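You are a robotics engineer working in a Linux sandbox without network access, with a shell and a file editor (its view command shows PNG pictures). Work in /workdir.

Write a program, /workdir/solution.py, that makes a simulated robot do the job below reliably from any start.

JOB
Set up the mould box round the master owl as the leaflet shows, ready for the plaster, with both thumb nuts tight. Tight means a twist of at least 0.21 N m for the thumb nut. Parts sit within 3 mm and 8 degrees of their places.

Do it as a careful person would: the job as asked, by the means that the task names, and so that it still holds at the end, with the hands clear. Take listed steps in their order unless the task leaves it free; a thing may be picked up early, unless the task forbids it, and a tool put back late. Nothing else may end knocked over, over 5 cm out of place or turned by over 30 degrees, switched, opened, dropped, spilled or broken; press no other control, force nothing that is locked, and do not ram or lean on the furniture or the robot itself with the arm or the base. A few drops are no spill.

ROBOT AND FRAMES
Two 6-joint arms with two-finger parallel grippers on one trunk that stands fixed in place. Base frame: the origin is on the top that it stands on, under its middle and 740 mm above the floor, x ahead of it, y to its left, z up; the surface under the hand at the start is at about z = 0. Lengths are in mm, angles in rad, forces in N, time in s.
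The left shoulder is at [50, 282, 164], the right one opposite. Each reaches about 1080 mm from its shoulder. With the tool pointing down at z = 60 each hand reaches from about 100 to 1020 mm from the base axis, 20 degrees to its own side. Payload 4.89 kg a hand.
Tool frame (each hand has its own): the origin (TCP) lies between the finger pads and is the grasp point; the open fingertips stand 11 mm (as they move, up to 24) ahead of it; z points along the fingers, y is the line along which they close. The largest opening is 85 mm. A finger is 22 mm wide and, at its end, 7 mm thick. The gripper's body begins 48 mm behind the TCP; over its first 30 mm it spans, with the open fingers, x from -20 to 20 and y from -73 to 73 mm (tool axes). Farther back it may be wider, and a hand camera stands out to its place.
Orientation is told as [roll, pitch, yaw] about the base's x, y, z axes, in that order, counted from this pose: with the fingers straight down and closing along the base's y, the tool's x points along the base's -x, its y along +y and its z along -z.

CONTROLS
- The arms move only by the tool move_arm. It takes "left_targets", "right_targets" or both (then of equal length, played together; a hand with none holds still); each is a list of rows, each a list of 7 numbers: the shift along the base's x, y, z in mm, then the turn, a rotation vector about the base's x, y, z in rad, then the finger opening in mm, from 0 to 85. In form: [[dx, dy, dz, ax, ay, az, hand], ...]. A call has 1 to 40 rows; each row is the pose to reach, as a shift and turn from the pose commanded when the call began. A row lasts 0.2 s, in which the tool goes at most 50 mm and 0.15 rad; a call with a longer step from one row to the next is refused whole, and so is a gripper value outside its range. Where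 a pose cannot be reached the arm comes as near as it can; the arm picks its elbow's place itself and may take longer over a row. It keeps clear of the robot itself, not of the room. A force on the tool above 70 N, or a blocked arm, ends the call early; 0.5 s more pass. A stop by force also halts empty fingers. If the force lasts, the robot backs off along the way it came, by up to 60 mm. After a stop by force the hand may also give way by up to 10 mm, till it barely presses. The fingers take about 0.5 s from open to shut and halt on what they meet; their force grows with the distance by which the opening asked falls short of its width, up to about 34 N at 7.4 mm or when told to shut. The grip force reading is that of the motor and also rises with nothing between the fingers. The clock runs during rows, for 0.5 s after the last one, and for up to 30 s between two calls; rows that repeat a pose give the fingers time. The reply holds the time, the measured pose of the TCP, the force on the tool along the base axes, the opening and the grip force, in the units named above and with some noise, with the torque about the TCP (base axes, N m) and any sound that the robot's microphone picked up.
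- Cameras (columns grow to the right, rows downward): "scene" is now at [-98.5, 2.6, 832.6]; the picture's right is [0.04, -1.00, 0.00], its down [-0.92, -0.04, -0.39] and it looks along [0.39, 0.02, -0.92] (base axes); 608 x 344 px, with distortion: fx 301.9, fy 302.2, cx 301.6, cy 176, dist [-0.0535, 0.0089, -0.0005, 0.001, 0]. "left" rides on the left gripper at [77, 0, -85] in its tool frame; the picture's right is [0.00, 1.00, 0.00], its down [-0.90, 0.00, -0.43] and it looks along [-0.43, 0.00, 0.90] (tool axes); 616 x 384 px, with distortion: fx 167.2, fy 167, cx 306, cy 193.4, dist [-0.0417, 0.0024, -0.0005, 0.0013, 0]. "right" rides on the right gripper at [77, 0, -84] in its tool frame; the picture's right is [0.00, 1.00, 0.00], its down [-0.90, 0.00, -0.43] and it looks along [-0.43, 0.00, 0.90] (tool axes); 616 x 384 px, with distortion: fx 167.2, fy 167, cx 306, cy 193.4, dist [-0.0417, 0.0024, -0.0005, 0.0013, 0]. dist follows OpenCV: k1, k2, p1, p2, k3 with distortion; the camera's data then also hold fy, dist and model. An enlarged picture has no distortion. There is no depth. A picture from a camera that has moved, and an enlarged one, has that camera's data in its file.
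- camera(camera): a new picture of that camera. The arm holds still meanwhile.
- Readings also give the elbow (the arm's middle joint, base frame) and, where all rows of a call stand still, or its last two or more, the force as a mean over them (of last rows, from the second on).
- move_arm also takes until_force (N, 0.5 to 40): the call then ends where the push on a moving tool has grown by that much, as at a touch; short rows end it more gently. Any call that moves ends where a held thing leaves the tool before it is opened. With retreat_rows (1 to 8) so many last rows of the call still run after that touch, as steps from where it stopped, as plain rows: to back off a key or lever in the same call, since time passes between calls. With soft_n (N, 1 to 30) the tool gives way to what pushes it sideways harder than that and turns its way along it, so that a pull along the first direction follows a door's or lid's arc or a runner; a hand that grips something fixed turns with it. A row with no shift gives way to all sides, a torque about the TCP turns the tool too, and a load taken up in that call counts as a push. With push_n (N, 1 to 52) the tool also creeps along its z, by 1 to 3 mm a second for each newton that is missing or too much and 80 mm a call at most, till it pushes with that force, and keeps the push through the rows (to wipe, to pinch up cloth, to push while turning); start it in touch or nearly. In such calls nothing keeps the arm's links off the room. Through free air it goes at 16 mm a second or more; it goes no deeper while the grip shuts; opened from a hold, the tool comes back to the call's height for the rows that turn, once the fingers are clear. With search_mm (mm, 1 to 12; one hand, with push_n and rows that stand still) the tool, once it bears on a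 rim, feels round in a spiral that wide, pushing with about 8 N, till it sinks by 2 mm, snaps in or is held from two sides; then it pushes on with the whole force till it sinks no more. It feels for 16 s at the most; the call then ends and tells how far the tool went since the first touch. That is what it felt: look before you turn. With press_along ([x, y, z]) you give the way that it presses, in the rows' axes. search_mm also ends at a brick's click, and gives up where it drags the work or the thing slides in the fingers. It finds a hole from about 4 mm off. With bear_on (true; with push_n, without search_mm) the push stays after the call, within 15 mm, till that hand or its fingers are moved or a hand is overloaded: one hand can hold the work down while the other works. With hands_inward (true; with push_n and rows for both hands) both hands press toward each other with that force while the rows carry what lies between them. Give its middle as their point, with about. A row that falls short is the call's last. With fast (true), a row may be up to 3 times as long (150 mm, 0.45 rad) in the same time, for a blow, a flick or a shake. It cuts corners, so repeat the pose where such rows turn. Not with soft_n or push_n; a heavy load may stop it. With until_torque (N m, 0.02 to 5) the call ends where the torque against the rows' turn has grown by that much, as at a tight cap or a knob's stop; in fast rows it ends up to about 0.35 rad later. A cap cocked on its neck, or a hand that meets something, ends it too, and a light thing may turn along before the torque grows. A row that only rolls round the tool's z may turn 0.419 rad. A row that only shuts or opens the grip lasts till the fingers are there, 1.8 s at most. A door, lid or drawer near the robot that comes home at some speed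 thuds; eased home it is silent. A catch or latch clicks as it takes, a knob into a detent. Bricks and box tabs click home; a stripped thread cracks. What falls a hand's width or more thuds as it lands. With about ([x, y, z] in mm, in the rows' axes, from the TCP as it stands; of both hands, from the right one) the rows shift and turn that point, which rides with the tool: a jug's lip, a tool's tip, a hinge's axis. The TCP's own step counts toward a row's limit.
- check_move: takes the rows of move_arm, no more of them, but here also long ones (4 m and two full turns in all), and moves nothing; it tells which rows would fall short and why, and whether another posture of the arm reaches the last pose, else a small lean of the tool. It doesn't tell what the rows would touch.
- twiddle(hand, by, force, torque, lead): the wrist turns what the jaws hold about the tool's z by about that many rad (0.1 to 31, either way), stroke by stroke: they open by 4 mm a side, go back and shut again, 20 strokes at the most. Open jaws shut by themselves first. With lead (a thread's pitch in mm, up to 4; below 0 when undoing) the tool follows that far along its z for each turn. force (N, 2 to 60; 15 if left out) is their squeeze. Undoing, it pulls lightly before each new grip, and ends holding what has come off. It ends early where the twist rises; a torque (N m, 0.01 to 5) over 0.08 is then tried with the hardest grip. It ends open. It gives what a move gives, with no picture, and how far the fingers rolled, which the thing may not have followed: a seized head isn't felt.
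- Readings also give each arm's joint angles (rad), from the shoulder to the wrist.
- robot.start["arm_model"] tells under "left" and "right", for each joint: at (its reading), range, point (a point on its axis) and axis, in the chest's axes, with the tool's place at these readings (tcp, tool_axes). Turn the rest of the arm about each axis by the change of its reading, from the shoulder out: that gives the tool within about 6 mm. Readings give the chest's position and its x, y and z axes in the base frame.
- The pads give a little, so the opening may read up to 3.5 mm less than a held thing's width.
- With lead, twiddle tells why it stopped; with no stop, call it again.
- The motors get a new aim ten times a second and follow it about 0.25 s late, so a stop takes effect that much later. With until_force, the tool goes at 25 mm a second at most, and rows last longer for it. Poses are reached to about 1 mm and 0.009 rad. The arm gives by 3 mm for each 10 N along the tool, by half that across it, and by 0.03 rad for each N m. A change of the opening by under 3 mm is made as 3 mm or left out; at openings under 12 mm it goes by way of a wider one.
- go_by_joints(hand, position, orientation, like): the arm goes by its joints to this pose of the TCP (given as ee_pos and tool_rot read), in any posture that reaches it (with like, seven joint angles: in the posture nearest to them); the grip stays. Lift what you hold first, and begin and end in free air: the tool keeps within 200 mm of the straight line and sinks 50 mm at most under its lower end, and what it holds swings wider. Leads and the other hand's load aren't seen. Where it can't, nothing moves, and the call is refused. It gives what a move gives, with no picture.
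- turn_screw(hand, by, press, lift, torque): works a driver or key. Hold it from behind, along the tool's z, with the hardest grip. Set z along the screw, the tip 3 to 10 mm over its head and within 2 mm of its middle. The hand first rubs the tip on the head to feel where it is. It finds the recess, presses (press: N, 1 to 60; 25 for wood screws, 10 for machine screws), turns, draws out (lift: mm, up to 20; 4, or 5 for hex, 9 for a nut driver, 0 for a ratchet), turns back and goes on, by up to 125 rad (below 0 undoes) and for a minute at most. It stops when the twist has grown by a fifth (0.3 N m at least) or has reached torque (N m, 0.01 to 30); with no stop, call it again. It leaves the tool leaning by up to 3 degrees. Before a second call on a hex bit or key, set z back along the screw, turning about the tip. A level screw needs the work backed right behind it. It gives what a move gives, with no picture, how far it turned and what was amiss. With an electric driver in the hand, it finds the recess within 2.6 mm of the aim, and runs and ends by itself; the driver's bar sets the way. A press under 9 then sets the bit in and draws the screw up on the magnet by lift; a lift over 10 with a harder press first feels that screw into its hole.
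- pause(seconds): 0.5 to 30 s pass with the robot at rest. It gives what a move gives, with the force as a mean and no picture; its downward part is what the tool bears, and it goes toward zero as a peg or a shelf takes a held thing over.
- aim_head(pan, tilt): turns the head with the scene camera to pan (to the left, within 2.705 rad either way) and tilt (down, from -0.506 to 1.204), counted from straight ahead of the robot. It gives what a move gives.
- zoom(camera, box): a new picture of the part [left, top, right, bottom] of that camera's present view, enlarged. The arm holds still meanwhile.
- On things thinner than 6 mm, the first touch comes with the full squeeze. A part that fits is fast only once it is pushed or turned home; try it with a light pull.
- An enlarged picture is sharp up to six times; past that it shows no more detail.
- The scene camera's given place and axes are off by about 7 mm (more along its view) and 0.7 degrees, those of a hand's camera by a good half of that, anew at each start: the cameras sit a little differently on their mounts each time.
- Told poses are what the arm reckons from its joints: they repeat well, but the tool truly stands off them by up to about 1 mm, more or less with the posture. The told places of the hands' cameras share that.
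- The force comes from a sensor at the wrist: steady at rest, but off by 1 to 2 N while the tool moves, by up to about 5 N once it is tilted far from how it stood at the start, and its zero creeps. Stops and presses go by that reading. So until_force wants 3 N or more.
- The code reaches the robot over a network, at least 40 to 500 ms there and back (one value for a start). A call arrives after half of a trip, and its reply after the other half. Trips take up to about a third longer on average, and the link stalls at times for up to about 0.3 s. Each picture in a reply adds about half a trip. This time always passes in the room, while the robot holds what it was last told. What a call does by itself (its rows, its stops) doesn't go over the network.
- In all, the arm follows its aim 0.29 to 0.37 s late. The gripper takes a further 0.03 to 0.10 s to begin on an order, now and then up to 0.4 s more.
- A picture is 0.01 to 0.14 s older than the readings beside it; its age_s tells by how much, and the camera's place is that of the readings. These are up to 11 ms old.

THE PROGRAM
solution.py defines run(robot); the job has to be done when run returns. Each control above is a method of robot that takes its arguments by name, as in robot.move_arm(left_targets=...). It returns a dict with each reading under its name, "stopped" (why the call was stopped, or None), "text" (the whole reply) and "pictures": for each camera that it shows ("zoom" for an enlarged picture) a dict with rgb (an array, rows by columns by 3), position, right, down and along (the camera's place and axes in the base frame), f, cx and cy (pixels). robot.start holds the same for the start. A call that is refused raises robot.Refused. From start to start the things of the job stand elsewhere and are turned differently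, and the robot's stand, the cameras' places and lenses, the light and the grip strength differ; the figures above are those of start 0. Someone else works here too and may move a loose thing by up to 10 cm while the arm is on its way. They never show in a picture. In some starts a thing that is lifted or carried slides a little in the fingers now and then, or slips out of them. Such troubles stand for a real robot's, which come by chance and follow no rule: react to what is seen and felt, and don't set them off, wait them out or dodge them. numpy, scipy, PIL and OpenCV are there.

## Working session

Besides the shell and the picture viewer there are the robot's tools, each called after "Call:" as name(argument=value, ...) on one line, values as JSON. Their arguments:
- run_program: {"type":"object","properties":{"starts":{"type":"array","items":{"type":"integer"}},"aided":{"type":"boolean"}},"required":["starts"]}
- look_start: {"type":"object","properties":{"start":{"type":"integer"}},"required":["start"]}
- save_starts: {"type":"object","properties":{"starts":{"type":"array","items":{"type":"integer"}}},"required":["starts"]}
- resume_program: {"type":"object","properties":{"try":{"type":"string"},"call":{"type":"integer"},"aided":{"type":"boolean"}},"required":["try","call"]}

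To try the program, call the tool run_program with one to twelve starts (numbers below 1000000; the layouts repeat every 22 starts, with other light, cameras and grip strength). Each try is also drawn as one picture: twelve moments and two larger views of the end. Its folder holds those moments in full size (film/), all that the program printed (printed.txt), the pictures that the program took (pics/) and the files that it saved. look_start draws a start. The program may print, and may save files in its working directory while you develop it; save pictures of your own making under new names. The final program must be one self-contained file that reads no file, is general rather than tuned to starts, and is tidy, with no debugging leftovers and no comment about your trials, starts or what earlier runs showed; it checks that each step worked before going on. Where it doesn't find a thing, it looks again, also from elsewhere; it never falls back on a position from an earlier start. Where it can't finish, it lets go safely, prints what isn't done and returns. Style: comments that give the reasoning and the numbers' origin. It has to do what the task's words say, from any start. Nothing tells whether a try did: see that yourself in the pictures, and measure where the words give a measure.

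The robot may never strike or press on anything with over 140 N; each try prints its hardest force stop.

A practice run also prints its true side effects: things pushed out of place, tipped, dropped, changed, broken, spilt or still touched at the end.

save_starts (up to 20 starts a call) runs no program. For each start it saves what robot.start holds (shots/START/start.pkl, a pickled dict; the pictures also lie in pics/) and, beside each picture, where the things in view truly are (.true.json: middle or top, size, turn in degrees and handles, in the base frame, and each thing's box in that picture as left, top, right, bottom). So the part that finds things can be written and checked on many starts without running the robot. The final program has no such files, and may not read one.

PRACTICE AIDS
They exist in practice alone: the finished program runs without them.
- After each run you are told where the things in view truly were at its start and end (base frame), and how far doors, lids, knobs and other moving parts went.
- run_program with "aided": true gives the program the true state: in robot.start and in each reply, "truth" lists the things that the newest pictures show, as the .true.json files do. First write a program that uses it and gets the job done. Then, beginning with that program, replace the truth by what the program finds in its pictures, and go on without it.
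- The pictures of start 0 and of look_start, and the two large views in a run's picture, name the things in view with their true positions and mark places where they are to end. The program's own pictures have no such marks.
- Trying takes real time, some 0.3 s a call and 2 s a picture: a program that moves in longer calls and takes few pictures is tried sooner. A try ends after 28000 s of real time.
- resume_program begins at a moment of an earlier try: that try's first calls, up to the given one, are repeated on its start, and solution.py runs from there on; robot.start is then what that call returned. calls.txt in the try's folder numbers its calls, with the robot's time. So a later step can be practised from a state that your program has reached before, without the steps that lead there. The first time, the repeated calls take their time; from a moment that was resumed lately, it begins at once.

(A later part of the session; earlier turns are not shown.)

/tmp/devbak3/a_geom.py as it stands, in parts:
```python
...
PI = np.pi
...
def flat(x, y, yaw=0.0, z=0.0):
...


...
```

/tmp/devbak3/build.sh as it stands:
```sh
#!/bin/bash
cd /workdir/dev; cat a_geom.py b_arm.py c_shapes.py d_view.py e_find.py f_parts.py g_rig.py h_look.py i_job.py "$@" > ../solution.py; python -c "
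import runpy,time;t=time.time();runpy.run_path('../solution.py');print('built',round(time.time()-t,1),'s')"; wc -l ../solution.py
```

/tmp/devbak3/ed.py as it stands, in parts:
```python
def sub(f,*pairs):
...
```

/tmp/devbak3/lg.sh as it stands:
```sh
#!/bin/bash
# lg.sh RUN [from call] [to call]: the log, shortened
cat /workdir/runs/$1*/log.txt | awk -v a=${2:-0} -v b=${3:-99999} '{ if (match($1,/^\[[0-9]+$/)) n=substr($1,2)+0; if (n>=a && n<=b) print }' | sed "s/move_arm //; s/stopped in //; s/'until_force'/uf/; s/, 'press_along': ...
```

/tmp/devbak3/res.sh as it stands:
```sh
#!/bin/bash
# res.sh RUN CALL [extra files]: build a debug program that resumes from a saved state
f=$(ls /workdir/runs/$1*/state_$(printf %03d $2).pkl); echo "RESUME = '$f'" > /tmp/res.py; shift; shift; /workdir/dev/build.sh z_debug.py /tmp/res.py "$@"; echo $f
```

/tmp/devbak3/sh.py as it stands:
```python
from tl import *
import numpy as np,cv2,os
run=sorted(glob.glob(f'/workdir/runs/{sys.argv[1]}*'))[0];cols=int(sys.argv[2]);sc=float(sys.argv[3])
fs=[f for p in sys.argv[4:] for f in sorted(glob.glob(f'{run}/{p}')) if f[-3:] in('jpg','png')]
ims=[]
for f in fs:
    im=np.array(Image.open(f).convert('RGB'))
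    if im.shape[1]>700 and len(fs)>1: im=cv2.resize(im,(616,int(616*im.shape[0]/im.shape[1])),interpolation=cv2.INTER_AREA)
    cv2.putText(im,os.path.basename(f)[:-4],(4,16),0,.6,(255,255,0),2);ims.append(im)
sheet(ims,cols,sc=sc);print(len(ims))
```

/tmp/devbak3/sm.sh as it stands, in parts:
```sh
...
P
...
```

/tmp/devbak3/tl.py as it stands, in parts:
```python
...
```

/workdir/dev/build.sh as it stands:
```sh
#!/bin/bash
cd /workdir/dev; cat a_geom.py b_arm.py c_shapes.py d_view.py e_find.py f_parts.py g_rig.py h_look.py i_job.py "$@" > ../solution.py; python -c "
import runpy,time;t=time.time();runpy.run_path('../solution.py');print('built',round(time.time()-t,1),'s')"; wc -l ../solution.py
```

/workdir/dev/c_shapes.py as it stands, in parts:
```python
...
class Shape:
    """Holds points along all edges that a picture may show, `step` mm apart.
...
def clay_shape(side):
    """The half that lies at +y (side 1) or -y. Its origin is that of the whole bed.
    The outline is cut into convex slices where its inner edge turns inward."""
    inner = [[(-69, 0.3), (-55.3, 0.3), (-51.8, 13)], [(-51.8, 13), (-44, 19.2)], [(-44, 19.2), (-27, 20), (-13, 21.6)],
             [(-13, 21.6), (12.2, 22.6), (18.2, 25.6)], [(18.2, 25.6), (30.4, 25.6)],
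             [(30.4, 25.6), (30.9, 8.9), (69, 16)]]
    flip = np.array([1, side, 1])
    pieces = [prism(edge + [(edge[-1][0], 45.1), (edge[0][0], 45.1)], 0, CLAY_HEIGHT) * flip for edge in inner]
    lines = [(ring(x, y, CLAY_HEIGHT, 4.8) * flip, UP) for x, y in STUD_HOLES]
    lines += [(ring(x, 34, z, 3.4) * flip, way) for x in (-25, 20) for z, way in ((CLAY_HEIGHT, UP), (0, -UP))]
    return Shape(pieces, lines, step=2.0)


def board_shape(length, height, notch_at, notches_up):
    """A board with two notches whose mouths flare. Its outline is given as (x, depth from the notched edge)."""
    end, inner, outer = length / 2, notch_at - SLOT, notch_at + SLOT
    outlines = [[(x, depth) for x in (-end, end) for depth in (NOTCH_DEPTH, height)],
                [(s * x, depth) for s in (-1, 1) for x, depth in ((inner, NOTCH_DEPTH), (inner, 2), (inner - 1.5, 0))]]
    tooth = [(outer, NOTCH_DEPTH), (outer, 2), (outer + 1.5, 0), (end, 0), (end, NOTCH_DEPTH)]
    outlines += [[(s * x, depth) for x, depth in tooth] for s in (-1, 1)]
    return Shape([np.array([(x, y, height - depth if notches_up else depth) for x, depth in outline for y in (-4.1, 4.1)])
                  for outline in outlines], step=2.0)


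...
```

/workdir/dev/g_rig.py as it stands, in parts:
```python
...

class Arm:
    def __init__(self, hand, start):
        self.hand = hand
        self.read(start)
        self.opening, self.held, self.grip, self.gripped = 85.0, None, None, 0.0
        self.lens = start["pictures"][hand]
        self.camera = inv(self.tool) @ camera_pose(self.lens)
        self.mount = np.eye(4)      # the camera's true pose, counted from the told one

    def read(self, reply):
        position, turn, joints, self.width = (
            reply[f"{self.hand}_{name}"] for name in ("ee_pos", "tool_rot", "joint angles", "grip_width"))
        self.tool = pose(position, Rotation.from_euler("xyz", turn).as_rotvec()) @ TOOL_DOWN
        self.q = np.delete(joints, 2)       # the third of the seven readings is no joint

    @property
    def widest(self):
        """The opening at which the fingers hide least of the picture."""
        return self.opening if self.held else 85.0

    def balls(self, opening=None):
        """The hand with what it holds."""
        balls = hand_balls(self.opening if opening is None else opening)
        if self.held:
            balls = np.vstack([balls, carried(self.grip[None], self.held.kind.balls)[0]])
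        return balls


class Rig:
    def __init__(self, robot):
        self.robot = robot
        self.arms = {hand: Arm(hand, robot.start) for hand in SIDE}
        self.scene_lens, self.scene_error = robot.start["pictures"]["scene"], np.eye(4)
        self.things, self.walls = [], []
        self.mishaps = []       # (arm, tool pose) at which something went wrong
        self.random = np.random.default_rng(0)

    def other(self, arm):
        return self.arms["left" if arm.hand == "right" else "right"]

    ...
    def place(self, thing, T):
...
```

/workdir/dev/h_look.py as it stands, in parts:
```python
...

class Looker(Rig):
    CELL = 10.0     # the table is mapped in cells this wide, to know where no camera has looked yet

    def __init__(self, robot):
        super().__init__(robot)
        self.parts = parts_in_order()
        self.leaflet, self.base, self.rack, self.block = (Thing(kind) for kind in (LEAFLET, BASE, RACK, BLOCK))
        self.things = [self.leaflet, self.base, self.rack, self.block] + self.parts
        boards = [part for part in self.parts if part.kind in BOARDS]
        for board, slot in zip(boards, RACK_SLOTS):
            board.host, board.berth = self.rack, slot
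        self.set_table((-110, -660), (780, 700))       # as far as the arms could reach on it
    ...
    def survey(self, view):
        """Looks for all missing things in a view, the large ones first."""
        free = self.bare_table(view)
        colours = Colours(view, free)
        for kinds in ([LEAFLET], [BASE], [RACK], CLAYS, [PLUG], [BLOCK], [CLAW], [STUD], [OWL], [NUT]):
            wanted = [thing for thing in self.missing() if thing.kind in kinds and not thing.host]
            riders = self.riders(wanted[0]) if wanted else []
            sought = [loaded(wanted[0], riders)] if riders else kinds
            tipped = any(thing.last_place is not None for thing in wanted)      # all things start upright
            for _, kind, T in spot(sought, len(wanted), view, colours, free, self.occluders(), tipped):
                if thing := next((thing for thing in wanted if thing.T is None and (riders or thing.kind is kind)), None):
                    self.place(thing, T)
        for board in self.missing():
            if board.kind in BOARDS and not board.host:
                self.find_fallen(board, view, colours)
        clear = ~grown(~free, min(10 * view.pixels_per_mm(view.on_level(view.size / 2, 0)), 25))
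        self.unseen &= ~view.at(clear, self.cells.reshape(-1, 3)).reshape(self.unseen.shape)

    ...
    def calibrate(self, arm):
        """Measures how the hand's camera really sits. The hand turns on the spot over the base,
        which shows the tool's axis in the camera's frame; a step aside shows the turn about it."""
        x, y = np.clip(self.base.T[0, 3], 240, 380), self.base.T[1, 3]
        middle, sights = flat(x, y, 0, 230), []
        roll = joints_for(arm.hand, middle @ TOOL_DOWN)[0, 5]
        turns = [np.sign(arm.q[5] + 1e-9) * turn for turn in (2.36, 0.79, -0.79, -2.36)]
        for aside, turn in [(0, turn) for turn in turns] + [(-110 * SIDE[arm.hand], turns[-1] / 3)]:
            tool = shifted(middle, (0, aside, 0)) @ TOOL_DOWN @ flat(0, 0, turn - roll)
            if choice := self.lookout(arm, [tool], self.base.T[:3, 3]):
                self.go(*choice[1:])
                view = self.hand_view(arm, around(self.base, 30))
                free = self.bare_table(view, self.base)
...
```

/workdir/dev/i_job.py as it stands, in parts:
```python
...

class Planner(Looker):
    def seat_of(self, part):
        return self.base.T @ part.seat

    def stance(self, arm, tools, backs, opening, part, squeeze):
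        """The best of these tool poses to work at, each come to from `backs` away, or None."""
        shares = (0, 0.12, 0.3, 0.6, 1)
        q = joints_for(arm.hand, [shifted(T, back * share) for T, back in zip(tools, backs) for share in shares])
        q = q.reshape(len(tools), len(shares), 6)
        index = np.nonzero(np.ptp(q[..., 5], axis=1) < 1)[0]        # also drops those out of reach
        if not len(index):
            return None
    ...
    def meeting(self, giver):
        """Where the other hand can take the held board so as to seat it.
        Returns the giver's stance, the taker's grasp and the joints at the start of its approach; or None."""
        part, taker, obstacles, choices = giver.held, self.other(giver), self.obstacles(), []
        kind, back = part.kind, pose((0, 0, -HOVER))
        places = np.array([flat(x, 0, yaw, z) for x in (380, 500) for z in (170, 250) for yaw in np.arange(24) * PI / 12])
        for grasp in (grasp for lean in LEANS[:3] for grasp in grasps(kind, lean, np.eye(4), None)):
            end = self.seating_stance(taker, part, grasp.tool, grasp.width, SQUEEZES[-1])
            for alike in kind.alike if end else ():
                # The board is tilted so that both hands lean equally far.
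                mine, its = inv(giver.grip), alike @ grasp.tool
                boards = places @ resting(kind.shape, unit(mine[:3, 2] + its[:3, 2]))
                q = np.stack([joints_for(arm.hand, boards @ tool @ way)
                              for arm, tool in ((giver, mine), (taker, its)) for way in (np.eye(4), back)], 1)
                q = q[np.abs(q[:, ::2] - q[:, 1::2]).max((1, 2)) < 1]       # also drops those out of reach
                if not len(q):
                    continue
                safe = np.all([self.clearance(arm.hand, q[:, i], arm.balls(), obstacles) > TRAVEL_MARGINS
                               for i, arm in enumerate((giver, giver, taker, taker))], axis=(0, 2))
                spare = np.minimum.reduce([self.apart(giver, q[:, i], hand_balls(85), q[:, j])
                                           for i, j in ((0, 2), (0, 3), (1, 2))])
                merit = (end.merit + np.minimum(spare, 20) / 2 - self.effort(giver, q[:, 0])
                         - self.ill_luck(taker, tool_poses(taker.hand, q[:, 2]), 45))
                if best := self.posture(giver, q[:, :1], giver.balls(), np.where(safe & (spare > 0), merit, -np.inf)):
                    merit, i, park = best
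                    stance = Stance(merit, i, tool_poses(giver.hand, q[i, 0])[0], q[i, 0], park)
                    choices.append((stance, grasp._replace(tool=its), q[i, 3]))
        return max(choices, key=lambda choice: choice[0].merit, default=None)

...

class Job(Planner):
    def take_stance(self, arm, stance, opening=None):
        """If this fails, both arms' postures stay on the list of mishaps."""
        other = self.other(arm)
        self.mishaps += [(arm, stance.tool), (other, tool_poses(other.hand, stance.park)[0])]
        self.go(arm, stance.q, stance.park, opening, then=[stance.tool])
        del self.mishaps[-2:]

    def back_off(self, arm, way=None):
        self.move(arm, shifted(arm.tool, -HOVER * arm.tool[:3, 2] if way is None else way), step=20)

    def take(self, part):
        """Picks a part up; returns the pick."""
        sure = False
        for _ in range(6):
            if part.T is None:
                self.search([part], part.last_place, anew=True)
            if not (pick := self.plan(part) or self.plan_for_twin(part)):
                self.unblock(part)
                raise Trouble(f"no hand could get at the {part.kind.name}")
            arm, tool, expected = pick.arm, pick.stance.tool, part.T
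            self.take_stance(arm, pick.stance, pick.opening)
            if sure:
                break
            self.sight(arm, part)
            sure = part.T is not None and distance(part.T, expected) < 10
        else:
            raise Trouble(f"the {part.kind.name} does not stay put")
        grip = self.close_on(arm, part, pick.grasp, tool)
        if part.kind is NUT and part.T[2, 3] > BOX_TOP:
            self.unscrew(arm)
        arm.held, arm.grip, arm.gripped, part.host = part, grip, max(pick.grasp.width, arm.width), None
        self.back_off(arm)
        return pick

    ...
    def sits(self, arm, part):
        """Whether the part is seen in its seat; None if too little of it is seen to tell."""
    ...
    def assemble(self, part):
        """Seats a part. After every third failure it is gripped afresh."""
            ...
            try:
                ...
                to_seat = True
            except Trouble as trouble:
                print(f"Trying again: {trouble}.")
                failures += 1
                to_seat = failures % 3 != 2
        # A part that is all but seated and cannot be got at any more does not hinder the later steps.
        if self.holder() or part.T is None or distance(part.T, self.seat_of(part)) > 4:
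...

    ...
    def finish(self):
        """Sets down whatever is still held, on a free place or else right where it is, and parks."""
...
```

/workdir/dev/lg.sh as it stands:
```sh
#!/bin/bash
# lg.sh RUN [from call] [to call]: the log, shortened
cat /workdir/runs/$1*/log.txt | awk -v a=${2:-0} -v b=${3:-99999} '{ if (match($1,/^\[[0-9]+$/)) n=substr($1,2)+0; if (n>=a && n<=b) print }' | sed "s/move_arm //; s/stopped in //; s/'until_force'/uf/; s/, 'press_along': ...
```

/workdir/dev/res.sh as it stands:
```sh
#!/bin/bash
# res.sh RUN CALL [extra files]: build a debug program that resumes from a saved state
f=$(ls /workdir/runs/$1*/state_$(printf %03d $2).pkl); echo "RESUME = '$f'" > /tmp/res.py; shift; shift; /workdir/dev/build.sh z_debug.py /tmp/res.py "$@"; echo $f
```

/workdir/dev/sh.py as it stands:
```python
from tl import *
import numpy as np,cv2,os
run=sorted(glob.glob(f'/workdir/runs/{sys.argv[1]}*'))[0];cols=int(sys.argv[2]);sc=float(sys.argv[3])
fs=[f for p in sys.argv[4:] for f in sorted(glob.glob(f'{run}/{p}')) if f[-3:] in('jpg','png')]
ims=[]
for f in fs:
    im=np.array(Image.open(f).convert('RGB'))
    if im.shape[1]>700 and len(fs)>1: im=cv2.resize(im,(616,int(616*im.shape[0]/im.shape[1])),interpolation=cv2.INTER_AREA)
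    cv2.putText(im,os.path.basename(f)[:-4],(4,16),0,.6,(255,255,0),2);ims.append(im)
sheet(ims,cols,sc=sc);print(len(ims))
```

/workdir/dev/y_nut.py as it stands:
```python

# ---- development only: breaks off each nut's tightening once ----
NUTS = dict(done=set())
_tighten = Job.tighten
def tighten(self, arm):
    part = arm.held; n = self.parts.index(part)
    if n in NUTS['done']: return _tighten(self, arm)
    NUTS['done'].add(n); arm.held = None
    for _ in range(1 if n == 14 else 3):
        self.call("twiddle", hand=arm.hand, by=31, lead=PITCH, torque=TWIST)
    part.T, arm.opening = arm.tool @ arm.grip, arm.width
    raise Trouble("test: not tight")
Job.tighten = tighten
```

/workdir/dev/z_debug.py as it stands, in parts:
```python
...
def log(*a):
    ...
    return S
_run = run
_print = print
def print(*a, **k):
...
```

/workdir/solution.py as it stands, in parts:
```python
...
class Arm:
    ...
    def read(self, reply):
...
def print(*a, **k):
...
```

```bash
cd /workdir/dev; ./sm.sh 026; grep "plan" ../runs/026_start31/log.txt | cut -c1-50 | tail -6
```

```text
== 026_start23 END 897 s xxxxxxxxxxxxxxxx
  worst check (1.13, '6', 'True') pecks [] aside 1
== 026_start27 END 923 s xxxxxxxxxxxxxxxx
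[300] TROUBLE the long board does not go in
  worst check (1.18, '5', 'True') pecks [2, 16, 2] aside 1
== 026_start28 END 1754 s xxxxxxxxxx......
[166] TROUBLE the base was not seen where it had been
[382] TROUBLE the short board slipped out of the hand
[402] TROUBLE no hand can look there
[410] TROUBLE no hand can look there
[431] TROUBLE no hand can look there
[438] TROUBLE no hand can look there
[438] TROUBLE no hand can look there
[443] TROUBLE no hand can look there
  worst check (1.21, '7', 'True') pecks [] aside 2
== 026_start30 END 1165 s xxxxxxxxxxxxxxxx
[228] TROUBLE the fingers closed to 0.0 mm on the stud
  worst check (1.06, '5', 'True') pecks [3] aside 4
== 026_start31 END 901 s xxxxxxxxxxxxxxxx
  worst check (1.6, '8', 'True') pecks [2, 3, 5] aside 0
== 026_start32 END 1050 s xxxxxxxxxxxxxxxx
[102] TROUBLE the hand did not get down to the clay half
  worst check (0.97, '5', 'True') pecks [2] aside 0
== 026_start33 END 1160 s xxxxxxxxxxxxxxxx
[89] TROUBLE the fingers closed to 0.0 mm on the clay half
[141] TROUBLE the owl slipped out of the hand
  worst check (1.3, '2', 'True') pecks [5] aside 1
== 026_start7 END 996 s xxxxxxxxxxxxxxxx
  worst check (1.09, '4', 'True') pecks [2, 4] aside 2
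[384 473s] plan 0.5s 13 claw [ 226. -443.   -0.] (
[391 484s] plan 0.5s 13 claw [ 224. -443.   -0.] (
[409 506s] plan 0.2s 14 thumb nut [148.  90.   0.]
[414 515s] plan 0.2s 14 thumb nut [147.  93.  -0.]
[435 703s] plan 0.4s 15 thumb nut [112. 213.   0.]
[440 711s] plan 0.1s 15 thumb nut [112. 216.  -0.]
```

```bash
cd /workdir/dev; ./res.sh 026_start31 409 y_nut.py
```

```text
built 0.5 s
2265 ../solution.py
/workdir/runs/026_start31/state_409.pkl
```

Call:
resume_program(try="026_start31", call=409, aided=true)

```text
start 31: the program ran to its end; ended at 1426 s after 101 calls; force stops 0; side effects: none; picture: runs/040_start31/film.png
truly, at the start (base frame, mm): mould base middle [321.0, -32.0, 57.0], turned -91.0 degrees; long mould board middle [432.0, 251.0, 41.0], turned -95.0 degrees; short mould board middle [341.0, 258.0, 37.0], turned -95.0 degrees; long mould board middle [478.0, 247.0, 41.0], turned -95.0 degrees; short mould board middle [387.0, 255.0, 37.0], turned -95.0 degrees; clay bed half middle [93.0, -211.0, 8.0], turned -11.0 degrees; clay bed half middle [326.0, -303.0, 8.0], turned 17.0 degrees; master owl middle [496.0, -468.0, 19.0], turned 89.0 degrees; pouring plug middle [16.0, -286.0, 13.0], turned -84.0 degrees; register stud middle [484.0, -29.0, 12.0], turned 25.0 degrees; register stud middle [379.0, -374.0, 12.0], turned 116.0 degrees; register stud middle [369.0, -529.0, 12.0], turned -129.0 degrees; register stud middle [293.0, -391.0, 12.0], turned -165.0 degrees; clamp claw middle [186.0, -54.0, 9.0], turned 59.0 degrees; thumb nut middle [146.0, 92.0, 9.0], turned -75.0 degrees; thumb nut middle [110.0, 216.0, 9.0], turned -12.0 degrees
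truly, at the end (base frame, mm): mould base middle [319.0, -33.0, 57.0], turned -91.0 degrees; long mould board middle [269.0, -33.0, 49.0], turned -91.0 degrees; short mould board middle [320.0, 41.0, 53.0], turned 179.0 degrees; long mould board middle [369.0, -34.0, 49.0], turned -91.0 degrees; short mould board middle [318.0, -107.0, 53.0], turned 179.0 degrees; clay bed half middle [297.0, -33.0, 30.0], turned -90.0 degrees; clay bed half middle [342.0, -33.0, 30.0], turned -91.0 degrees; master owl middle [318.0, -20.0, 41.0], turned -90.0 degrees; pouring plug middle [319.0, -84.0, 35.0], turned -91.0 degrees; register stud middle [354.0, 20.0, 40.0], turned 11.0 degrees; register stud middle [351.0, -84.0, 40.0], turned -29.0 degrees; register stud middle [287.0, -83.0, 40.0], turned -97.0 degrees; register stud middle [286.0, 21.0, 40.0], turned -133.0 degrees; clamp claw middle [319.0, -123.0, 87.0], turned -91.0 degrees; clamp claw middle [321.0, 56.0, 87.0], turned 89.0 degrees; thumb nut middle [318.0, -131.0, 104.0], turned -55.0 degrees
The mould box is set up, with both thumb nuts tight.
[510] END 1426 s xxxxxxxxxxxxxxxx
```

```bash
cd /workdir/dev; W=260 ./lg.sh 040 | grep "twiddle\|TROUBLE\|CHECK\|plan\|grip\|PECK" | sed "s/'hand': //; s/ F .*\] w/ w/"
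```

```text
[409 0s] plan 0.2s 14 thumb nut [148. 90. 0.] ('right', 'lean', 0.0, 'open', 45.1, 'park', [-0.05, 1.6], 'seat', 'down', array([ 0., 0., -1.]))
[414 515s] plan 0.2s 14 thumb nut [147. 93. -0.] ('right', 'lean', 0.0, 'open', 45.1, 'park', [-0.05, 1.6], 'seat', 'down', array([ 0., 0., -1.]))
[418 522s] grip 29.6 40.7 [0.1, -0.5, 0.7]
[428 532s] PECKS 1
[429 596s] twiddle {'right', 'by': 31, 'lead': 1.25, 'torque': 0.3} z 129.60 w 44.1 | fingers rolled: 18.85 / strokes: 7
[429 596s] TROUBLE test: not tight
[430 599s] plan 0.3s 14 thumb nut [ 320. -130. 98.] ('right', 'lean', 0.01, 'open', 45.1, 'park', [-0.05, 1.6], 'seat', 'down', array([ 0.01, -0. , -1. ]))
[433 601s] plan 0.2s 14 thumb nut [ 321. -130. 99.] ('right', 'lean', 0.0, 'open', 45.1, 'park', [-0.05, 1.6], 'seat', 'down', array([ 0., -0., -1.]))
[437 611s] grip 29.6 40.8 [3.4, -0.4, 0.6]
[438 679s] twiddle {'right', 'by': -31, 'lead': -1.25, 'force': 30} z 132.40 w 44.4 | fingers rolled: -17.279 / strokes: 6
[439 697s] twiddle {'right', 'by': -31, 'lead': -1.25, 'force': 30} z 138.40 w 29.3 | fingers rolled: -3.142 / strokes: 2 / stopped: it has come off its thread and is still held
[449 708s] PECKS 1
[450 774s] twiddle {'right', 'by': 31, 'lead': 1.25, 'torque': 0.3} z 128.00 w 44.1 | fingers rolled: 20.42 / strokes: 7
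[451 835s] twiddle {'right', 'by': 31, 'lead': 1.25, 'torque': 0.3} z 125.10 w 44.1 | fingers rolled: 15.708 / strokes: 6
[452 858s] twiddle {'right', 'by': 31, 'lead': 1.25, 'torque': 0.3} z 124.70 w 44.1 | fingers rolled: 1.449 / strokes: 3 / stopped: the twist at the wrist rose to the torque asked for
[453 869s] twiddle {'right', 'by': 31, 'lead': 1.25, 'torque': 0.3} z 124.60 w 44.1 | fingers rolled: 0.0 / strokes: 2 / stopped: the twist at the wrist rose to the torque asked for
[456 870s] CHECK 14 thumb nut True (-0.37 -0.13 0.12 | 2 2 -0) e 0.89
[456 870s] plan 0.4s 15 thumb nut [112. 213. 0.] ('right', 'lean', 0.0, 'open', 45.1, 'park', [0.6, 0.5], 'seat', 'down', array([ 0., -0., -1.]))
[461 880s] plan 0.1s 15 thumb nut [112. 216. 0.] ('right', 'lean', 0.0, 'open', 45.1, 'park', [0.6, 0.5], 'seat', 'down', array([-0., 0., -1.]))
[465 888s] grip 29.6 40.8 [0.5, -0.4, 0.6]
[475 899s] PECKS 1
[476 963s] twiddle {'right', 'by': 31, 'lead': 1.25, 'torque': 0.3} z 129.80 w 44.1 | fingers rolled: 19.024 / strokes: 7
[477 1026s] twiddle {'right', 'by': 31, 'lead': 1.25, 'torque': 0.3} z 126.40 w 44.1 | fingers rolled: 15.708 / strokes: 6
[478 1050s] twiddle {'right', 'by': 31, 'lead': 1.25, 'torque': 0.3} z 126.10 w 44.1 | fingers rolled: 2.286 / strokes: 3 / stopped: the twist at the wrist rose to the torque asked for
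[478 1050s] TROUBLE test: not tight
[479 1053s] plan 0.2s 15 thumb nut [321. 65. 95.] ('right', 'lean', 0.02, 'open', 45.1, 'park', [0.6, 0.5], 'seat', 'down', array([ 0.02, -0.01, -1. ]))
[482 1055s] plan 0.2s 15 thumb nut [322. 66. 95.] ('right', 'lean', 0.02, 'open', 45.1, 'park', [0.6, 0.5], 'seat', 'down', array([ 0.02, -0.01, -1. ]))
[486 1064s] grip 29.6 40.7 [-2.1, -2.9, 2.4]
[487 1126s] twiddle {'right', 'by': -31, 'lead': -1.25, 'force': 30} z 128.20 w 44.1 | fingers rolled: -13.631 / strokes: 6
[488 1188s] twiddle {'right', 'by': -31, 'lead': -1.25, 'force': 30} z 130.60 w 44.1 | fingers rolled: -12.566 / strokes: 5
[489 1246s] twiddle {'right', 'by': -31, 'lead': -1.25, 'force': 30} z 138.30 w 28.7 | fingers rolled: -12.566 / strokes: 5 / stopped: it has come off its thread and is still held
[499 1256s] PECKS 1
[500 1320s] twiddle {'right', 'by': 31, 'lead': 1.25, 'torque': 0.3} z 128.50 w 44.1 | fingers rolled: 20.595 / strokes: 7
[501 1382s] twiddle {'right', 'by': 31, 'lead': 1.25, 'torque': 0.3} z 126.90 w 44.1 | fingers rolled: 15.708 / strokes: 6
[502 1404s] twiddle {'right', 'by': 31, 'lead': 1.25, 'torque': 0.3} z 126.70 w 44.1 | fingers rolled: 1.449 / strokes: 3 / stopped: the twist at the wrist rose to the torque asked for
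[503 1416s] twiddle {'right', 'by': 31, 'lead': 1.25, 'torque': 0.3} z 126.80 w 44.1 | fingers rolled: 0.0 / strokes: 2 / stopped: the twist at the wrist rose to the torque asked for
[506 1418s] CHECK 15 thumb nut True (-0.53 0.19 -0.18 | 2 4 -0) e 0.87
```

```bash
cd /workdir/dev; ./build.sh; awk 'length>120 {print FILENAME": "FNR": "length}' [a-i]_*.py; python - <<'E'
import ast,re,collections
s=open('/workdir/solution.py').read(); t=ast.parse(s)
names=collections.Counter(re.findall(r'[A-Za-z_]\w*',s))
for n in ast.walk(t):
    if isinstance(n,(ast.FunctionDef,ast.ClassDef)) and names[n.name]<2: print('unused',n.name)
    if isinstance(n,ast.Name) and isinstance(n.ctx,ast.Store) and names[n.id]<2: print('unused var',n.id,n.lineno)
    if isinstance(n,ast.Attribute) and isinstance(n.ctx,ast.Store) and names[n.attr]<2: print('unused attr',n.attr,n.lineno)
for f in ast.walk(t):
    if isinstance(f,ast.FunctionDef):
        st={n.id for n in ast.walk(f) if isinstance(n,ast.Name) and isinstance(n.ctx,ast.Store)}|{a.arg for a in f.args.args}
        ld={n.id for n in ast.walk(f) if isinstance(n,ast.Name) and isinstance(n.ctx,ast.Load)}
        for x in st-ld-{'_','self'}: print('unused local',f.name,x)
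E
grep -n -i "start\b\|trial\|earlier\|run[s ]\|debug\|showed" ../solution.py | grep "#\|\"\"\"" | cut -c1-170; head -5 ../solution.py
```

```text
built 0.6 s
2123 ../solution.py
c_shapes.py: 154: 122
h_look.py: 103: 122
i_job.py: 187: 122
132:# The link lengths are read off robot.start["arm_model"]; the left arm is the
1368:            tipped = any(thing.last_place is not None for thing in wanted)      # all things start upright
1697:# index: which of the offered poses; q: the joints at the start of its approach; park: the other arm's.
1795:        Returns the giver's stance, the taker's grasp and the joints at the start of its approach; or None."""
2000:        """Runs the nut down until it has twice in a row stood the twist asked for. The hand ends open."""
2014:        """Takes a nut off its thread for a fresh start. The hand ends shut once the nut is free."""
import contextlib
import itertools
from collections import namedtuple

import cv2
```

```bash
cd /workdir/dev; cat > /tmp/p.py <<'E'
from ed import *
s=open('a_geom.py').read()
open('a_geom.py','w').write('''"""Sets up the mould box round the master owl, in the order of the leaflet's steps.

1. The scene camera finds the table and all that lies on it. Each hand then looks at the base from
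   several sides, to learn how its own camera sits.
2. A thing is found by its colour and outline, and measured by fitting the edges of its shape to an
   enlarged picture. What is not where it was expected is looked for again, also from elsewhere.
3. Each part is looked at just before it is gripped, lined up over its seat by sight, lowered by feel,
   let go and checked in a new picture. Where no hand can both take and seat it, it is first set down
   on a free place. A part that has slipped out is found, stood up and taken again.
4. The thumb nuts are run down until the wrist feels the twist that is asked for.

The robot keeps clear only of itself, so every way is planned round the walls and the things.
"""

'''+s)
sub('c_shapes.py','''    return Shape([np.array([(x, y, height - depth if notches_up else depth) for x, depth in outline for y in (-4.1, 4.1)])
                  for outline in outlines], step=2.0)''','''    top, down = (height, -1) if notches_up else (0, 1)
    return Shape([np.array([(x, y, top + down * depth) for x, depth in outline for y in (-4.1, 4.1)])
                  for outline in outlines], step=2.0)'''.replace('top, down','edge, inward').replace('top + down','edge + inward'))
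sub('c_shapes.py','''    inner = [[(-69, 0.3), (-55.3, 0.3), (-51.8, 13)], [(-51.8, 13), (-44, 19.2)], [(-44, 19.2), (-27, 20), (-13, 21.6)],
             [(-13, 21.6), (12.2, 22.6), (18.2, 25.6)], [(18.2, 25.6), (30.4, 25.6)],
             [(30.4, 25.6), (30.9, 8.9), (69, 16)]]''','''    inner = [[(-69, 0.3), (-55.3, 0.3), (-51.8, 13)], [(-51.8, 13), (-44, 19.2)],
             [(-44, 19.2), (-27, 20), (-13, 21.6)], [(-13, 21.6), (12.2, 22.6), (18.2, 25.6)],
             [(18.2, 25.6), (30.4, 25.6)], [(30.4, 25.6), (30.9, 8.9), (69, 16)]]''')
sub('h_look.py','''                if thing := next((thing for thing in wanted if thing.T is None and (riders or thing.kind is kind)), None):
                    self.place(thing, T)''','''                for thing in [thing for thing in wanted if thing.T is None and (riders or thing.kind is kind)][:1]:
                    self.place(thing, T)''')
sub('i_job.py','''        places = np.array([flat(x, 0, yaw, z) for x in (380, 500) for z in (170, 250) for yaw in np.arange(24) * PI / 12])''',
'''        # Midway between the arms and well above the box, where both hands can lean freely.
        places = np.array([flat(x, 0, yaw, z) for x in (380, 500) for z in (170, 250)
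                           for yaw in np.arange(24) * PI / 12])''')
sub('h_look.py','''        x, y = np.clip(self.base.T[0, 3], 240, 380), self.base.T[1, 3]
''','''        # Between 240 and 380 mm ahead, the turning hand clears both the mast and the leaflet.
        x, y = np.clip(self.base.T[0, 3], 240, 380), self.base.T[1, 3]
''')
sub('g_rig.py','''class Arm:
''','''class Arm:
    """opening is what the fingers were told, width what they read. A part that is `held` has the
    pose `grip` in the tool frame, and was `gripped` at that width."""

''')
sub('g_rig.py','''class Rig:
''','''class Rig:
    """The robot, together with what is known of the room."""

''')
sub('h_look.py','''class Looker(Rig):
''','''class Looker(Rig):
    """Finds things and keeps their poses up to date."""

''')
sub('i_job.py','''class Planner(Looker):
''','''class Planner(Looker):
    """Chooses grasps and postures; it moves nothing. A merit counts about as mm of room for the fingers."""

''')
sub('i_job.py','''class Job(Planner):
''','''class Job(Planner):
    """Does the steps. Moves that end in a touch stop at 3 to 5 N, just over the force sensor's error."""

''')
sub('i_job.py','''        except Trouble as trouble:
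            print(f"Stopped: {trouble}.")
        finally:
            self.finish()
''','''        except Exception as fault:      # whatever it is, the hands must not be left holding or touching anything
            print(f"Stopped: {fault}.")
        self.finish()
''')
sub('i_job.py','''        """Picks a part up; returns the pick."""
''','''        """Picks a part up; returns the pick. Someone may move the part while the arm is on its way,
        so the hand looks on arrival, and goes for it only if it lies within 10 mm of where it was expected."""
''')
E
PYTHONPATH=.:$PYTHONPATH python /tmp/p.py
python - <<'E'
s=open('/workdir/dev/z_debug.py').read()
if 'def traced' not in s:
    s=s.replace("_run = run\n","""def traced(f):
    def g(*a, **k):
        try: return f(*a, **k)
        except Trouble: raise
        except Exception: log(traceback.format_exc()); raise
    return g
Job.assemble, Job.prepare = traced(Job.assemble), traced(Job.prepare)
_run = run
""")
    open('/workdir/dev/z_debug.py','w').write(s)
E
awk 'length>120 {print FILENAME": "FNR": "length}' [a-i]_*.py; ./build.sh z_debug.py
```

```text
built 0.5 s
2287 ../solution.py
```

Call:
run_program(starts=[44,45,46,47,50,51], aided=true)

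```text
start 44: the program ran to its end; ended at 1089 s after 474 calls; force stops 0; side effects: none; picture: runs/041_start44/film.png
truly, at the start (base frame, mm): mould base middle [301.0, 74.0, 57.0], turned -94.0 degrees; long mould board middle [295.0, 342.0, 41.0], turned -115.0 degrees; long mould board middle [337.0, 322.0, 41.0], turned -115.0 degrees; short mould board middle [253.0, 361.0, 37.0], turned -115.0 degrees; clay bed half middle [216.0, -210.0, 8.0], turned -83.0 degrees; clay bed half middle [285.0, -185.0, 8.0], turned -89.0 degrees; master owl middle [355.0, -113.0, 19.0], turned 82.0 degrees; pouring plug middle [445.0, 65.0, 13.0], turned 127.0 degrees; register stud middle [40.0, -158.0, 12.0], turned -24.0 degrees; register stud middle [502.0, -321.0, 12.0], turned -68.0 degrees; register stud middle [376.0, -366.0, 12.0], turned 93.0 degrees; register stud middle [467.0, -50.0, 12.0], turned -55.0 degrees; clamp claw middle [112.0, -291.0, 9.0], turned 42.0 degrees; clamp claw middle [77.0, -210.0, 9.0], turned -37.0 degrees; thumb nut middle [98.0, 123.0, 9.0], turned -179.0 degrees; thumb nut middle [164.0, 154.0, 9.0], turned 176.0 degrees
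truly, at the end (base frame, mm): mould base middle [300.0, 75.0, 57.0], turned -94.0 degrees; long mould board middle [251.0, 78.0, 49.0], turned -94.0 degrees; short mould board middle [306.0, 149.0, 53.0], turned -4.0 degrees; long mould board middle [350.0, 72.0, 49.0], turned -94.0 degrees; short mould board middle [295.0, 1.0, 53.0], turned 176.0 degrees; clay bed half middle [278.0, 77.0, 30.0], turned -93.0 degrees; clay bed half middle [323.0, 73.0, 30.0], turned -94.0 degrees; master owl middle [300.0, 86.0, 41.0], turned -94.0 degrees; pouring plug middle [297.0, 25.0, 35.0], turned -93.0 degrees; register stud middle [337.0, 126.0, 40.0], turned -117.0 degrees; register stud middle [331.0, 23.0, 40.0], turned -20.0 degrees; register stud middle [271.0, 131.0, 40.0], turned -57.0 degrees; clamp claw middle [307.0, 163.0, 87.0], turned 86.0 degrees; clamp claw middle [295.0, -14.0, 87.0], turned -94.0 degrees; thumb nut middle [294.0, -23.0, 104.0], turned -175.0 degrees; thumb nut middle [307.0, 173.0, 104.0], turned -175.0 degrees
The mould box is set up, with both thumb nuts tight.
[474] END 1089 s xxxxxxxxxxxxxxxx

start 45: the program ran to its end; ended at 1057 s after 466 calls; force stops 0; side effects: none; picture: runs/041_start45/film.png
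truly, at the start (base frame, mm): mould base middle [253.0, 99.0, 57.0], turned -85.0 degrees; long mould board middle [327.0, 341.0, 41.0], turned -74.0 degrees; short mould board middle [239.0, 315.0, 37.0], turned -74.0 degrees; long mould board middle [371.0, 354.0, 41.0], turned -74.0 degrees; short mould board middle [283.0, 328.0, 37.0], turned -74.0 degrees; clay bed half middle [110.0, -84.0, 8.0], turned 14.0 degrees; clay bed half middle [116.0, -242.0, 8.0], turned 36.0 degrees; master owl middle [389.0, 139.0, 19.0], turned 80.0 degrees; pouring plug middle [116.0, 10.0, 13.0], turned -150.0 degrees; register stud middle [249.0, -173.0, 12.0], turned 10.0 degrees; register stud middle [405.0, -13.0, 12.0], turned 44.0 degrees; clamp claw middle [334.0, -255.0, 9.0], turned -110.0 degrees; clamp claw middle [301.0, -349.0, 9.0], turned -99.0 degrees; thumb nut middle [104.0, 216.0, 9.0], turned -66.0 degrees; thumb nut middle [34.0, 171.0, 9.0], turned 21.0 degrees; mould leaflet middle [564.0, 68.0, 133.0], turned -94.0 degrees
truly, at the end (base frame, mm): mould base middle [252.0, 98.0, 57.0], turned -85.0 degrees; long mould board middle [202.0, 94.0, 49.0], turned -85.0 degrees; short mould board middle [246.0, 172.0, 53.0], turned 5.0 degrees; long mould board middle [302.0, 103.0, 49.0], turned -85.0 degrees; short mould board middle [258.0, 25.0, 53.0], turned -175.0 degrees; clay bed half middle [229.0, 96.0, 30.0], turned -86.0 degrees; clay bed half middle [275.0, 100.0, 30.0], turned -85.0 degrees; master owl middle [252.0, 110.0, 41.0], turned -88.0 degrees; pouring plug middle [256.0, 48.0, 35.0], turned -85.0 degrees; register stud middle [280.0, 155.0, 40.0], turned 125.0 degrees; register stud middle [215.0, 150.0, 40.0], turned 47.0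 degrees; clamp claw middle [259.0, 9.0, 87.0], turned -85.0 degrees; clamp claw middle [244.0, 187.0, 87.0], turned 94.0 degrees; thumb nut middle [243.0, 196.0, 104.0], turned -108.0 degrees; thumb nut middle [260.0, 1.0, 104.0], turned -19.0 degrees
The mould box is set up, with both thumb nuts tight.
[466] END 1057 s xxxxxxxxxxxxxxxx

start 46: the program ran to its end; ended at 885 s after 446 calls; force stops 0; side effects: none; picture: runs/041_start46/film.png
truly, at the start (base frame, mm): mould base middle [312.0, -56.0, 57.0], turned -106.0 degrees; long mould board middle [300.0, 219.0, 41.0], turned -75.0 degrees; short mould board middle [211.0, 195.0, 37.0], turned -75.0 degrees; long mould board middle [344.0, 231.0, 41.0], turned -75.0 degrees; short mould board middle [255.0, 207.0, 37.0], turned -75.0 degrees; clay bed half middle [247.0, -370.0, 8.0], turned -179.0 degrees; clay bed half middle [38.0, -216.0, 8.0], turned 67.0 degrees; master owl middle [362.0, -250.0, 19.0], turned -90.0 degrees; pouring plug middle [343.0, -552.0, 13.0], turned -39.0 degrees; register stud middle [196.0, -225.0, 12.0], turned 31.0 degrees; register stud middle [281.0, -283.0, 12.0], turned 160.0 degrees; register stud middle [325.0, -424.0, 12.0], turned -20.0 degrees; register stud middle [544.0, -415.0, 12.0], turned 170.0 degrees; clamp claw middle [376.0, -372.0, 9.0], turned -149.0 degrees; clamp claw middle [395.0, -464.0, 9.0], turned -92.0 degrees; thumb nut middle [415.0, 142.0, 9.0], turned -109.0 degrees
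truly, at the end (base frame, mm): mould base middle [311.0, -56.0, 57.0], turned -106.0 degrees; long mould board middle [263.0, -42.0, 49.0], turned 74.0 degrees; short mould board middle [332.0, 15.0, 53.0], turned 164.0 degrees; long mould board middle [359.0, -70.0, 49.0], turned -106.0 degrees; short mould board middle [291.0, -127.0, 53.0], turned -16.0 degrees; clay bed half middle [289.0, -50.0, 30.0], turned -106.0 degrees; clay bed half middle [333.0, -62.0, 30.0], turned -106.0 degrees; master owl middle [313.0, -45.0, 41.0], turned -107.0 degrees; pouring plug middle [298.0, -105.0, 35.0], turned -106.0 degrees; register stud middle [358.0, -13.0, 40.0], turned 123.0 degrees; register stud middle [295.0, 5.0, 40.0], turned -153.0 degrees; register stud middle [266.0, -95.0, 40.0], turned 57.0 degrees; register stud middle [329.0, -113.0, 40.0], turned -170.0 degrees; clamp claw middle [336.0, 30.0, 87.0], turned 74.0 degrees; clamp claw middle [286.0, -141.0, 87.0], turned -106.0 degrees; thumb nut middle [338.0, 39.0, 104.0], turned -130.0 degrees
The mould box is set up, with both thumb nuts tight.
[446] END 884 s xxxxxxxxxxxxxxxx

start 47: the program ran to its end; ended at 1058 s after 451 calls; force stops 0; side effects: none; picture: runs/041_start47/film.png
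truly, at the start (base frame, mm): mould base middle [340.0, 30.0, 57.0], turned -87.0 degrees; long mould board middle [321.0, 330.0, 41.0], turned -70.0 degrees; short mould board middle [235.0, 298.0, 37.0], turned -70.0 degrees; long mould board middle [364.0, 346.0, 41.0], turned -70.0 degrees; short mould board middle [278.0, 314.0, 37.0], turned -70.0 degrees; clay bed half middle [117.0, -96.0, 8.0], turned -80.0 degrees; clay bed half middle [283.0, -200.0, 8.0], turned -79.0 degrees; master owl middle [363.0, -187.0, 19.0], turned -77.0 degrees; pouring plug middle [205.0, -210.0, 13.0], turned 123.0 degrees; register stud middle [212.0, -56.0, 12.0], turned 43.0 degrees; register stud middle [221.0, -260.0, 12.0], turned 94.0 degrees; register stud middle [381.0, -407.0, 12.0], turned 175.0 degrees; register stud middle [364.0, -310.0, 12.0], turned 152.0 degrees; clamp claw middle [488.0, -342.0, 9.0], turned 49.0 degrees; clamp claw middle [238.0, -319.0, 9.0], turned 92.0 degrees; thumb nut middle [195.0, 163.0, 9.0], turned 110.0 degrees
truly, at the end (base frame, mm): mould base middle [340.0, 30.0, 57.0], turned -87.0 degrees; long mould board middle [290.0, 28.0, 49.0], turned -87.0 degrees; short mould board middle [337.0, 104.0, 53.0], turned 3.0 degrees; long mould board middle [390.0, 33.0, 49.0], turned -87.0 degrees; short mould board middle [343.0, -44.0, 53.0], turned -177.0 degrees; clay bed half middle [317.0, 29.0, 30.0], turned -87.0 degrees; clay bed half middle [362.0, 31.0, 30.0], turned -87.0 degrees; master owl middle [339.0, 42.0, 41.0], turned -87.0 degrees; pouring plug middle [342.0, -20.0, 35.0], turned -88.0 degrees; register stud middle [370.0, 86.0, 40.0], turned 110.0 degrees; register stud middle [304.0, 83.0, 40.0], turned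 -164.0 degrees; register stud middle [309.0, -21.0, 40.0], turned 154.0 degrees; clamp claw middle [345.0, -58.0, 87.0], turned -87.0 degrees; clamp claw middle [336.0, 119.0, 87.0], turned 92.0 degrees; thumb nut middle [344.0, -68.0, 104.0], turned 67.0 degrees; thumb nut middle [335.0, 128.0, 104.0], turned -143.0 degrees
The mould box is set up, with both thumb nuts tight.
[451] END 1058 s xxxxxxxxxxxxxxxx

start 50: the program ran to its end; ended at 1250 s after 619 calls; force stops 0; side effects: none; picture: runs/041_start50/film.png
truly, at the start (base frame, mm): mould base middle [331.0, -37.0, 57.0], turned -96.0 degrees; long mould board middle [349.0, 227.0, 41.0], turned -76.0 degrees; short mould board middle [259.0, 205.0, 37.0], turned -76.0 degrees; long mould board middle [393.0, 237.0, 41.0], turned -76.0 degrees; short mould board middle [304.0, 216.0, 37.0], turned -76.0 degrees; clay bed half middle [192.0, -488.0, 8.0], turned -107.0 degrees; clay bed half middle [253.0, -298.0, 8.0], turned -93.0 degrees; master owl middle [170.0, -92.0, 19.0], turned 59.0 degrees; register stud middle [571.0, -429.0, 12.0], turned 39.0 degrees; register stud middle [455.0, -27.0, 12.0], turned -47.0 degrees; register stud middle [84.0, -162.0, 12.0], turned 100.0 degrees; register stud middle [468.0, -88.0, 12.0], turned -59.0 degrees; clamp claw middle [333.0, -280.0, 9.0], turned 48.0 degrees; clamp claw middle [341.0, -468.0, 9.0], turned -109.0 degrees; thumb nut middle [197.0, 143.0, 9.0], turned 11.0 degrees; thumb nut middle [458.0, 147.0, 9.0], turned -72.0 degrees
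truly, at the end (base frame, mm): mould base middle [330.0, -37.0, 57.0], turned -96.0 degrees; long mould board middle [281.0, -31.0, 49.0], turned -96.0 degrees; short mould board middle [338.0, 37.0, 53.0], turned -6.0 degrees; long mould board middle [380.0, -42.0, 49.0], turned -96.0 degrees; short mould board middle [323.0, -111.0, 53.0], turned -6.0 degrees; clay bed half middle [308.0, -35.0, 30.0], turned -96.0 degrees; clay bed half middle [353.0, -40.0, 30.0], turned -96.0 degrees; master owl middle [332.0, -26.0, 41.0], turned -98.0 degrees; pouring plug middle [325.0, -87.0, 35.0], turned -96.0 degrees; register stud middle [359.0, -90.0, 40.0], turned 55.0 degrees; register stud middle [304.0, 20.0, 40.0], turned -48.0 degrees; register stud middle [369.0, 13.0, 40.0], turned -4.0 degrees; register stud middle [293.0, -84.0, 40.0], turned -38.0 degrees; clamp claw middle [320.0, -125.0, 87.0], turned -96.0 degrees; clamp claw middle [341.0, 51.0, 87.0], turned 84.0 degrees; thumb nut middle [320.0, -135.0, 104.0], turned -59.0 degrees
The mould box is set up, with both thumb nuts tight.
[619] END 1250 s xxxxxxxxxxxxxxxx

start 51: the program ran to its end; ended at 1293 s after 631 calls; force stops 0; side effects: none; picture: runs/041_start51/film.png
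truly, at the start (base frame, mm): mould base middle [151.0, 96.0, 57.0], turned 91.0 degrees; long mould board middle [413.0, 276.0, 41.0], turned -80.0 degrees; short mould board middle [322.0, 260.0, 37.0], turned -80.0 degrees; long mould board middle [458.0, 284.0, 41.0], turned -80.0 degrees; short mould board middle [367.0, 268.0, 37.0], turned -80.0 degrees; clay bed half middle [67.0, -132.0, 8.0], turned 110.0 degrees; clay bed half middle [347.0, -196.0, 8.0], turned -123.0 degrees; master owl middle [434.0, 30.0, 19.0], turned 133.0 degrees; pouring plug middle [326.0, 3.0, 13.0], turned 146.0 degrees; register stud middle [455.0, -66.0, 12.0], turned 123.0 degrees; register stud middle [258.0, -309.0, 12.0], turned 164.0 degrees; register stud middle [386.0, -43.0, 12.0], turned -89.0 degrees; clamp claw middle [505.0, -372.0, 9.0], turned -100.0 degrees; stud block middle [442.0, -195.0, 8.0], turned -90.0 degrees; mould leaflet middle [610.0, 86.0, 133.0], turned -88.0 degrees; board rack middle [390.0, 272.0, 9.0], turned -80.0 degrees
truly, at the end (base frame, mm): mould base middle [151.0, 96.0, 57.0], turned 90.0 degrees; long mould board middle [201.0, 96.0, 49.0], turned -90.0 degrees; short mould board middle [152.0, 22.0, 53.0], turned 1.0 degrees; long mould board middle [101.0, 96.0, 49.0], turned 90.0 degrees; short mould board middle [150.0, 170.0, 53.0], turned 0.0 degrees; clay bed half middle [173.0, 96.0, 30.0], turned 90.0 degrees; clay bed half middle [128.0, 96.0, 30.0], turned 90.0 degrees; master owl middle [152.0, 85.0, 41.0], turned 88.0 degrees; pouring plug middle [150.0, 147.0, 35.0], turned 90.0 degrees; register stud middle [183.0, 146.0, 40.0], turned 153.0 degrees; register stud middle [184.0, 42.0, 40.0], turned -66.0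 degrees; clamp claw middle [151.0, 7.0, 87.0], turned -89.0 degrees; clamp claw middle [151.0, 185.0, 87.0], turned 90.0 degrees; thumb nut middle [152.0, -2.0, 104.0], turned -80.0 degrees; thumb nut middle [150.0, 194.0, 104.0], turned -81.0 degrees; board rack middle [390.0, 272.0, 9.0], turned -80.0 degrees
The mould box is set up, with both thumb nuts tight.
[631] END 1293 s xxxxxxxxxxxxxxxx
```

```bash
cd /workdir/dev; N=14 ./sm.sh 041; mkdir -p bak4; cp [a-i]_*.py z_debug.py bak4/
```

```text
== 041_start44 END 1089 s xxxxxxxxxxxxxxxx
[129] TROUBLE the owl slipped out of the hand
  worst check (1.27, '2', 'True') pecks [2, 2] aside 2
== 041_start45 END 1057 s xxxxxxxxxxxxxxxx
  worst check (1.48, '3', 'True') pecks [2, 2] aside 1
== 041_start46 END 884 s xxxxxxxxxxxxxxxx
[116] TROUBLE the owl slipped out of the hand
[390] TROUBLE the right arm would come too near the robot itself
  worst check (1.07, '5', 'True') pecks [2] aside 0
== 041_start47 END 1058 s xxxxxxxxxxxxxxxx
  worst check (0.96, '6', 'True') pecks [2, 4] aside 1
== 041_start50 END 1250 s xxxxxxxxxxxxxxxx
[170] TROUBLE the base was not seen where it had been
[278] TROUBLE the stud slipped out of the hand
[569] TROUBLE the thumb nut does not go in
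  worst check (1.23, '6', 'True') pecks [2, 12, 2, 16, 5] aside 3
== 041_start51 END 1293 s xxxxxxxxxxxxxxxx
[85] TROUBLE the base was not seen where it had been
[102] TROUBLE the base was not seen where it had been
[135] TROUBLE the base was not seen where it had been
[152] TROUBLE the base was not seen where it had been
[169] TROUBLE the base was not seen where it had been
[202] TROUBLE the base was not seen where it had been
[219] TROUBLE the base was not seen where it had been
  worst check (1.26, '6', 'True') pecks [6] aside 4
```

```bash
cd /workdir/dev; grep "  base \|base was" ../runs/041_start51/log.txt | sed 's/ [0-9]*s\]/]/; s/(.*)//' | head -40 | cut -c1-50 | paste - - - ; python sh.py 041_start51 2 1 'd085_base*' 'd102_base*' 'd135_base*' 'd152_base*' 'd202_base*' 'd219_base*'; ls ../runs/041_start51/ | grep base | head -20 | tr '\n' ' '
```

```text
[85] TROUBLE the base was not seen where it had be	[85]   base  z 0.00 e 0.00	[102] TROUBLE the base was not seen where it had b
[102]   base  z 0.00 e 0.00	[135] TROUBLE the base was not seen where it had b	[135]   base  z 0.00 e 0.00
[152] TROUBLE the base was not seen where it had b	[152]   base  z 0.00 e 0.00	[169] TROUBLE the base was not seen where it had b
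[169]   base  z 0.00 e 0.00	[202] TROUBLE the base was not seen where it had b	[202]   base  z 0.00 e 0.00
[219] TROUBLE the base was not seen where it had b	[219]   base  z 0.00 e 0.00	[224]   base  z -0.12 e 0.57
[227]   base  z 0.09 e 0.93	[233]   base  z 0.06 e 0.93	[245]   base  z 0.02 e 0.92
[248]   base  z 0.12 e 0.94	[254]   base  z 0.25 e 0.93	[266]   base  z -0.01 e 0.91
[269]   base  z 0.19 e 0.90	[275]   base  z 0.12 e 0.91	[287]   base  z -0.20 e 0.94
[290]   base  z 0.05 e 0.96	[296]   base  z 0.05 e 0.92	[310]   base  z -0.07 e 0.97
[313]   base  z 0.05 e 0.94	[319]   base  z -0.14 e 0.96	[358]   base  z 0.20 e 0.93
[361]   base  z 0.23 e 0.88	[367]   base  z 0.37 e 0.92	[379]   base  z 0.13 e 0.91
[382]   base  z 0.10 e 0.96	[388]   base  z -0.13 e 0.90	[400]   base  z 0.08 e 0.93
[403]   base  z -0.02 e 0.93	[409]   base  z 0.07 e 0.94	[423]   base  z 0.19 e 0.86
[426]   base  z 0.10 e 0.88		
6
d085_base.jpg d102_base.jpg d135_base.jpg d152_base.jpg d169_base.jpg d202_base.jpg d219_base.jpg d224_base.jpg d224_base.pkl d227_base.jpg d227_base.pkl d233_base.jpg d233_base.pkl d245_base.jpg d245_base.pkl d248_base.jpg d248_base.pkl d254_base.jpg d254_base.pkl d266_base.jpg 
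```

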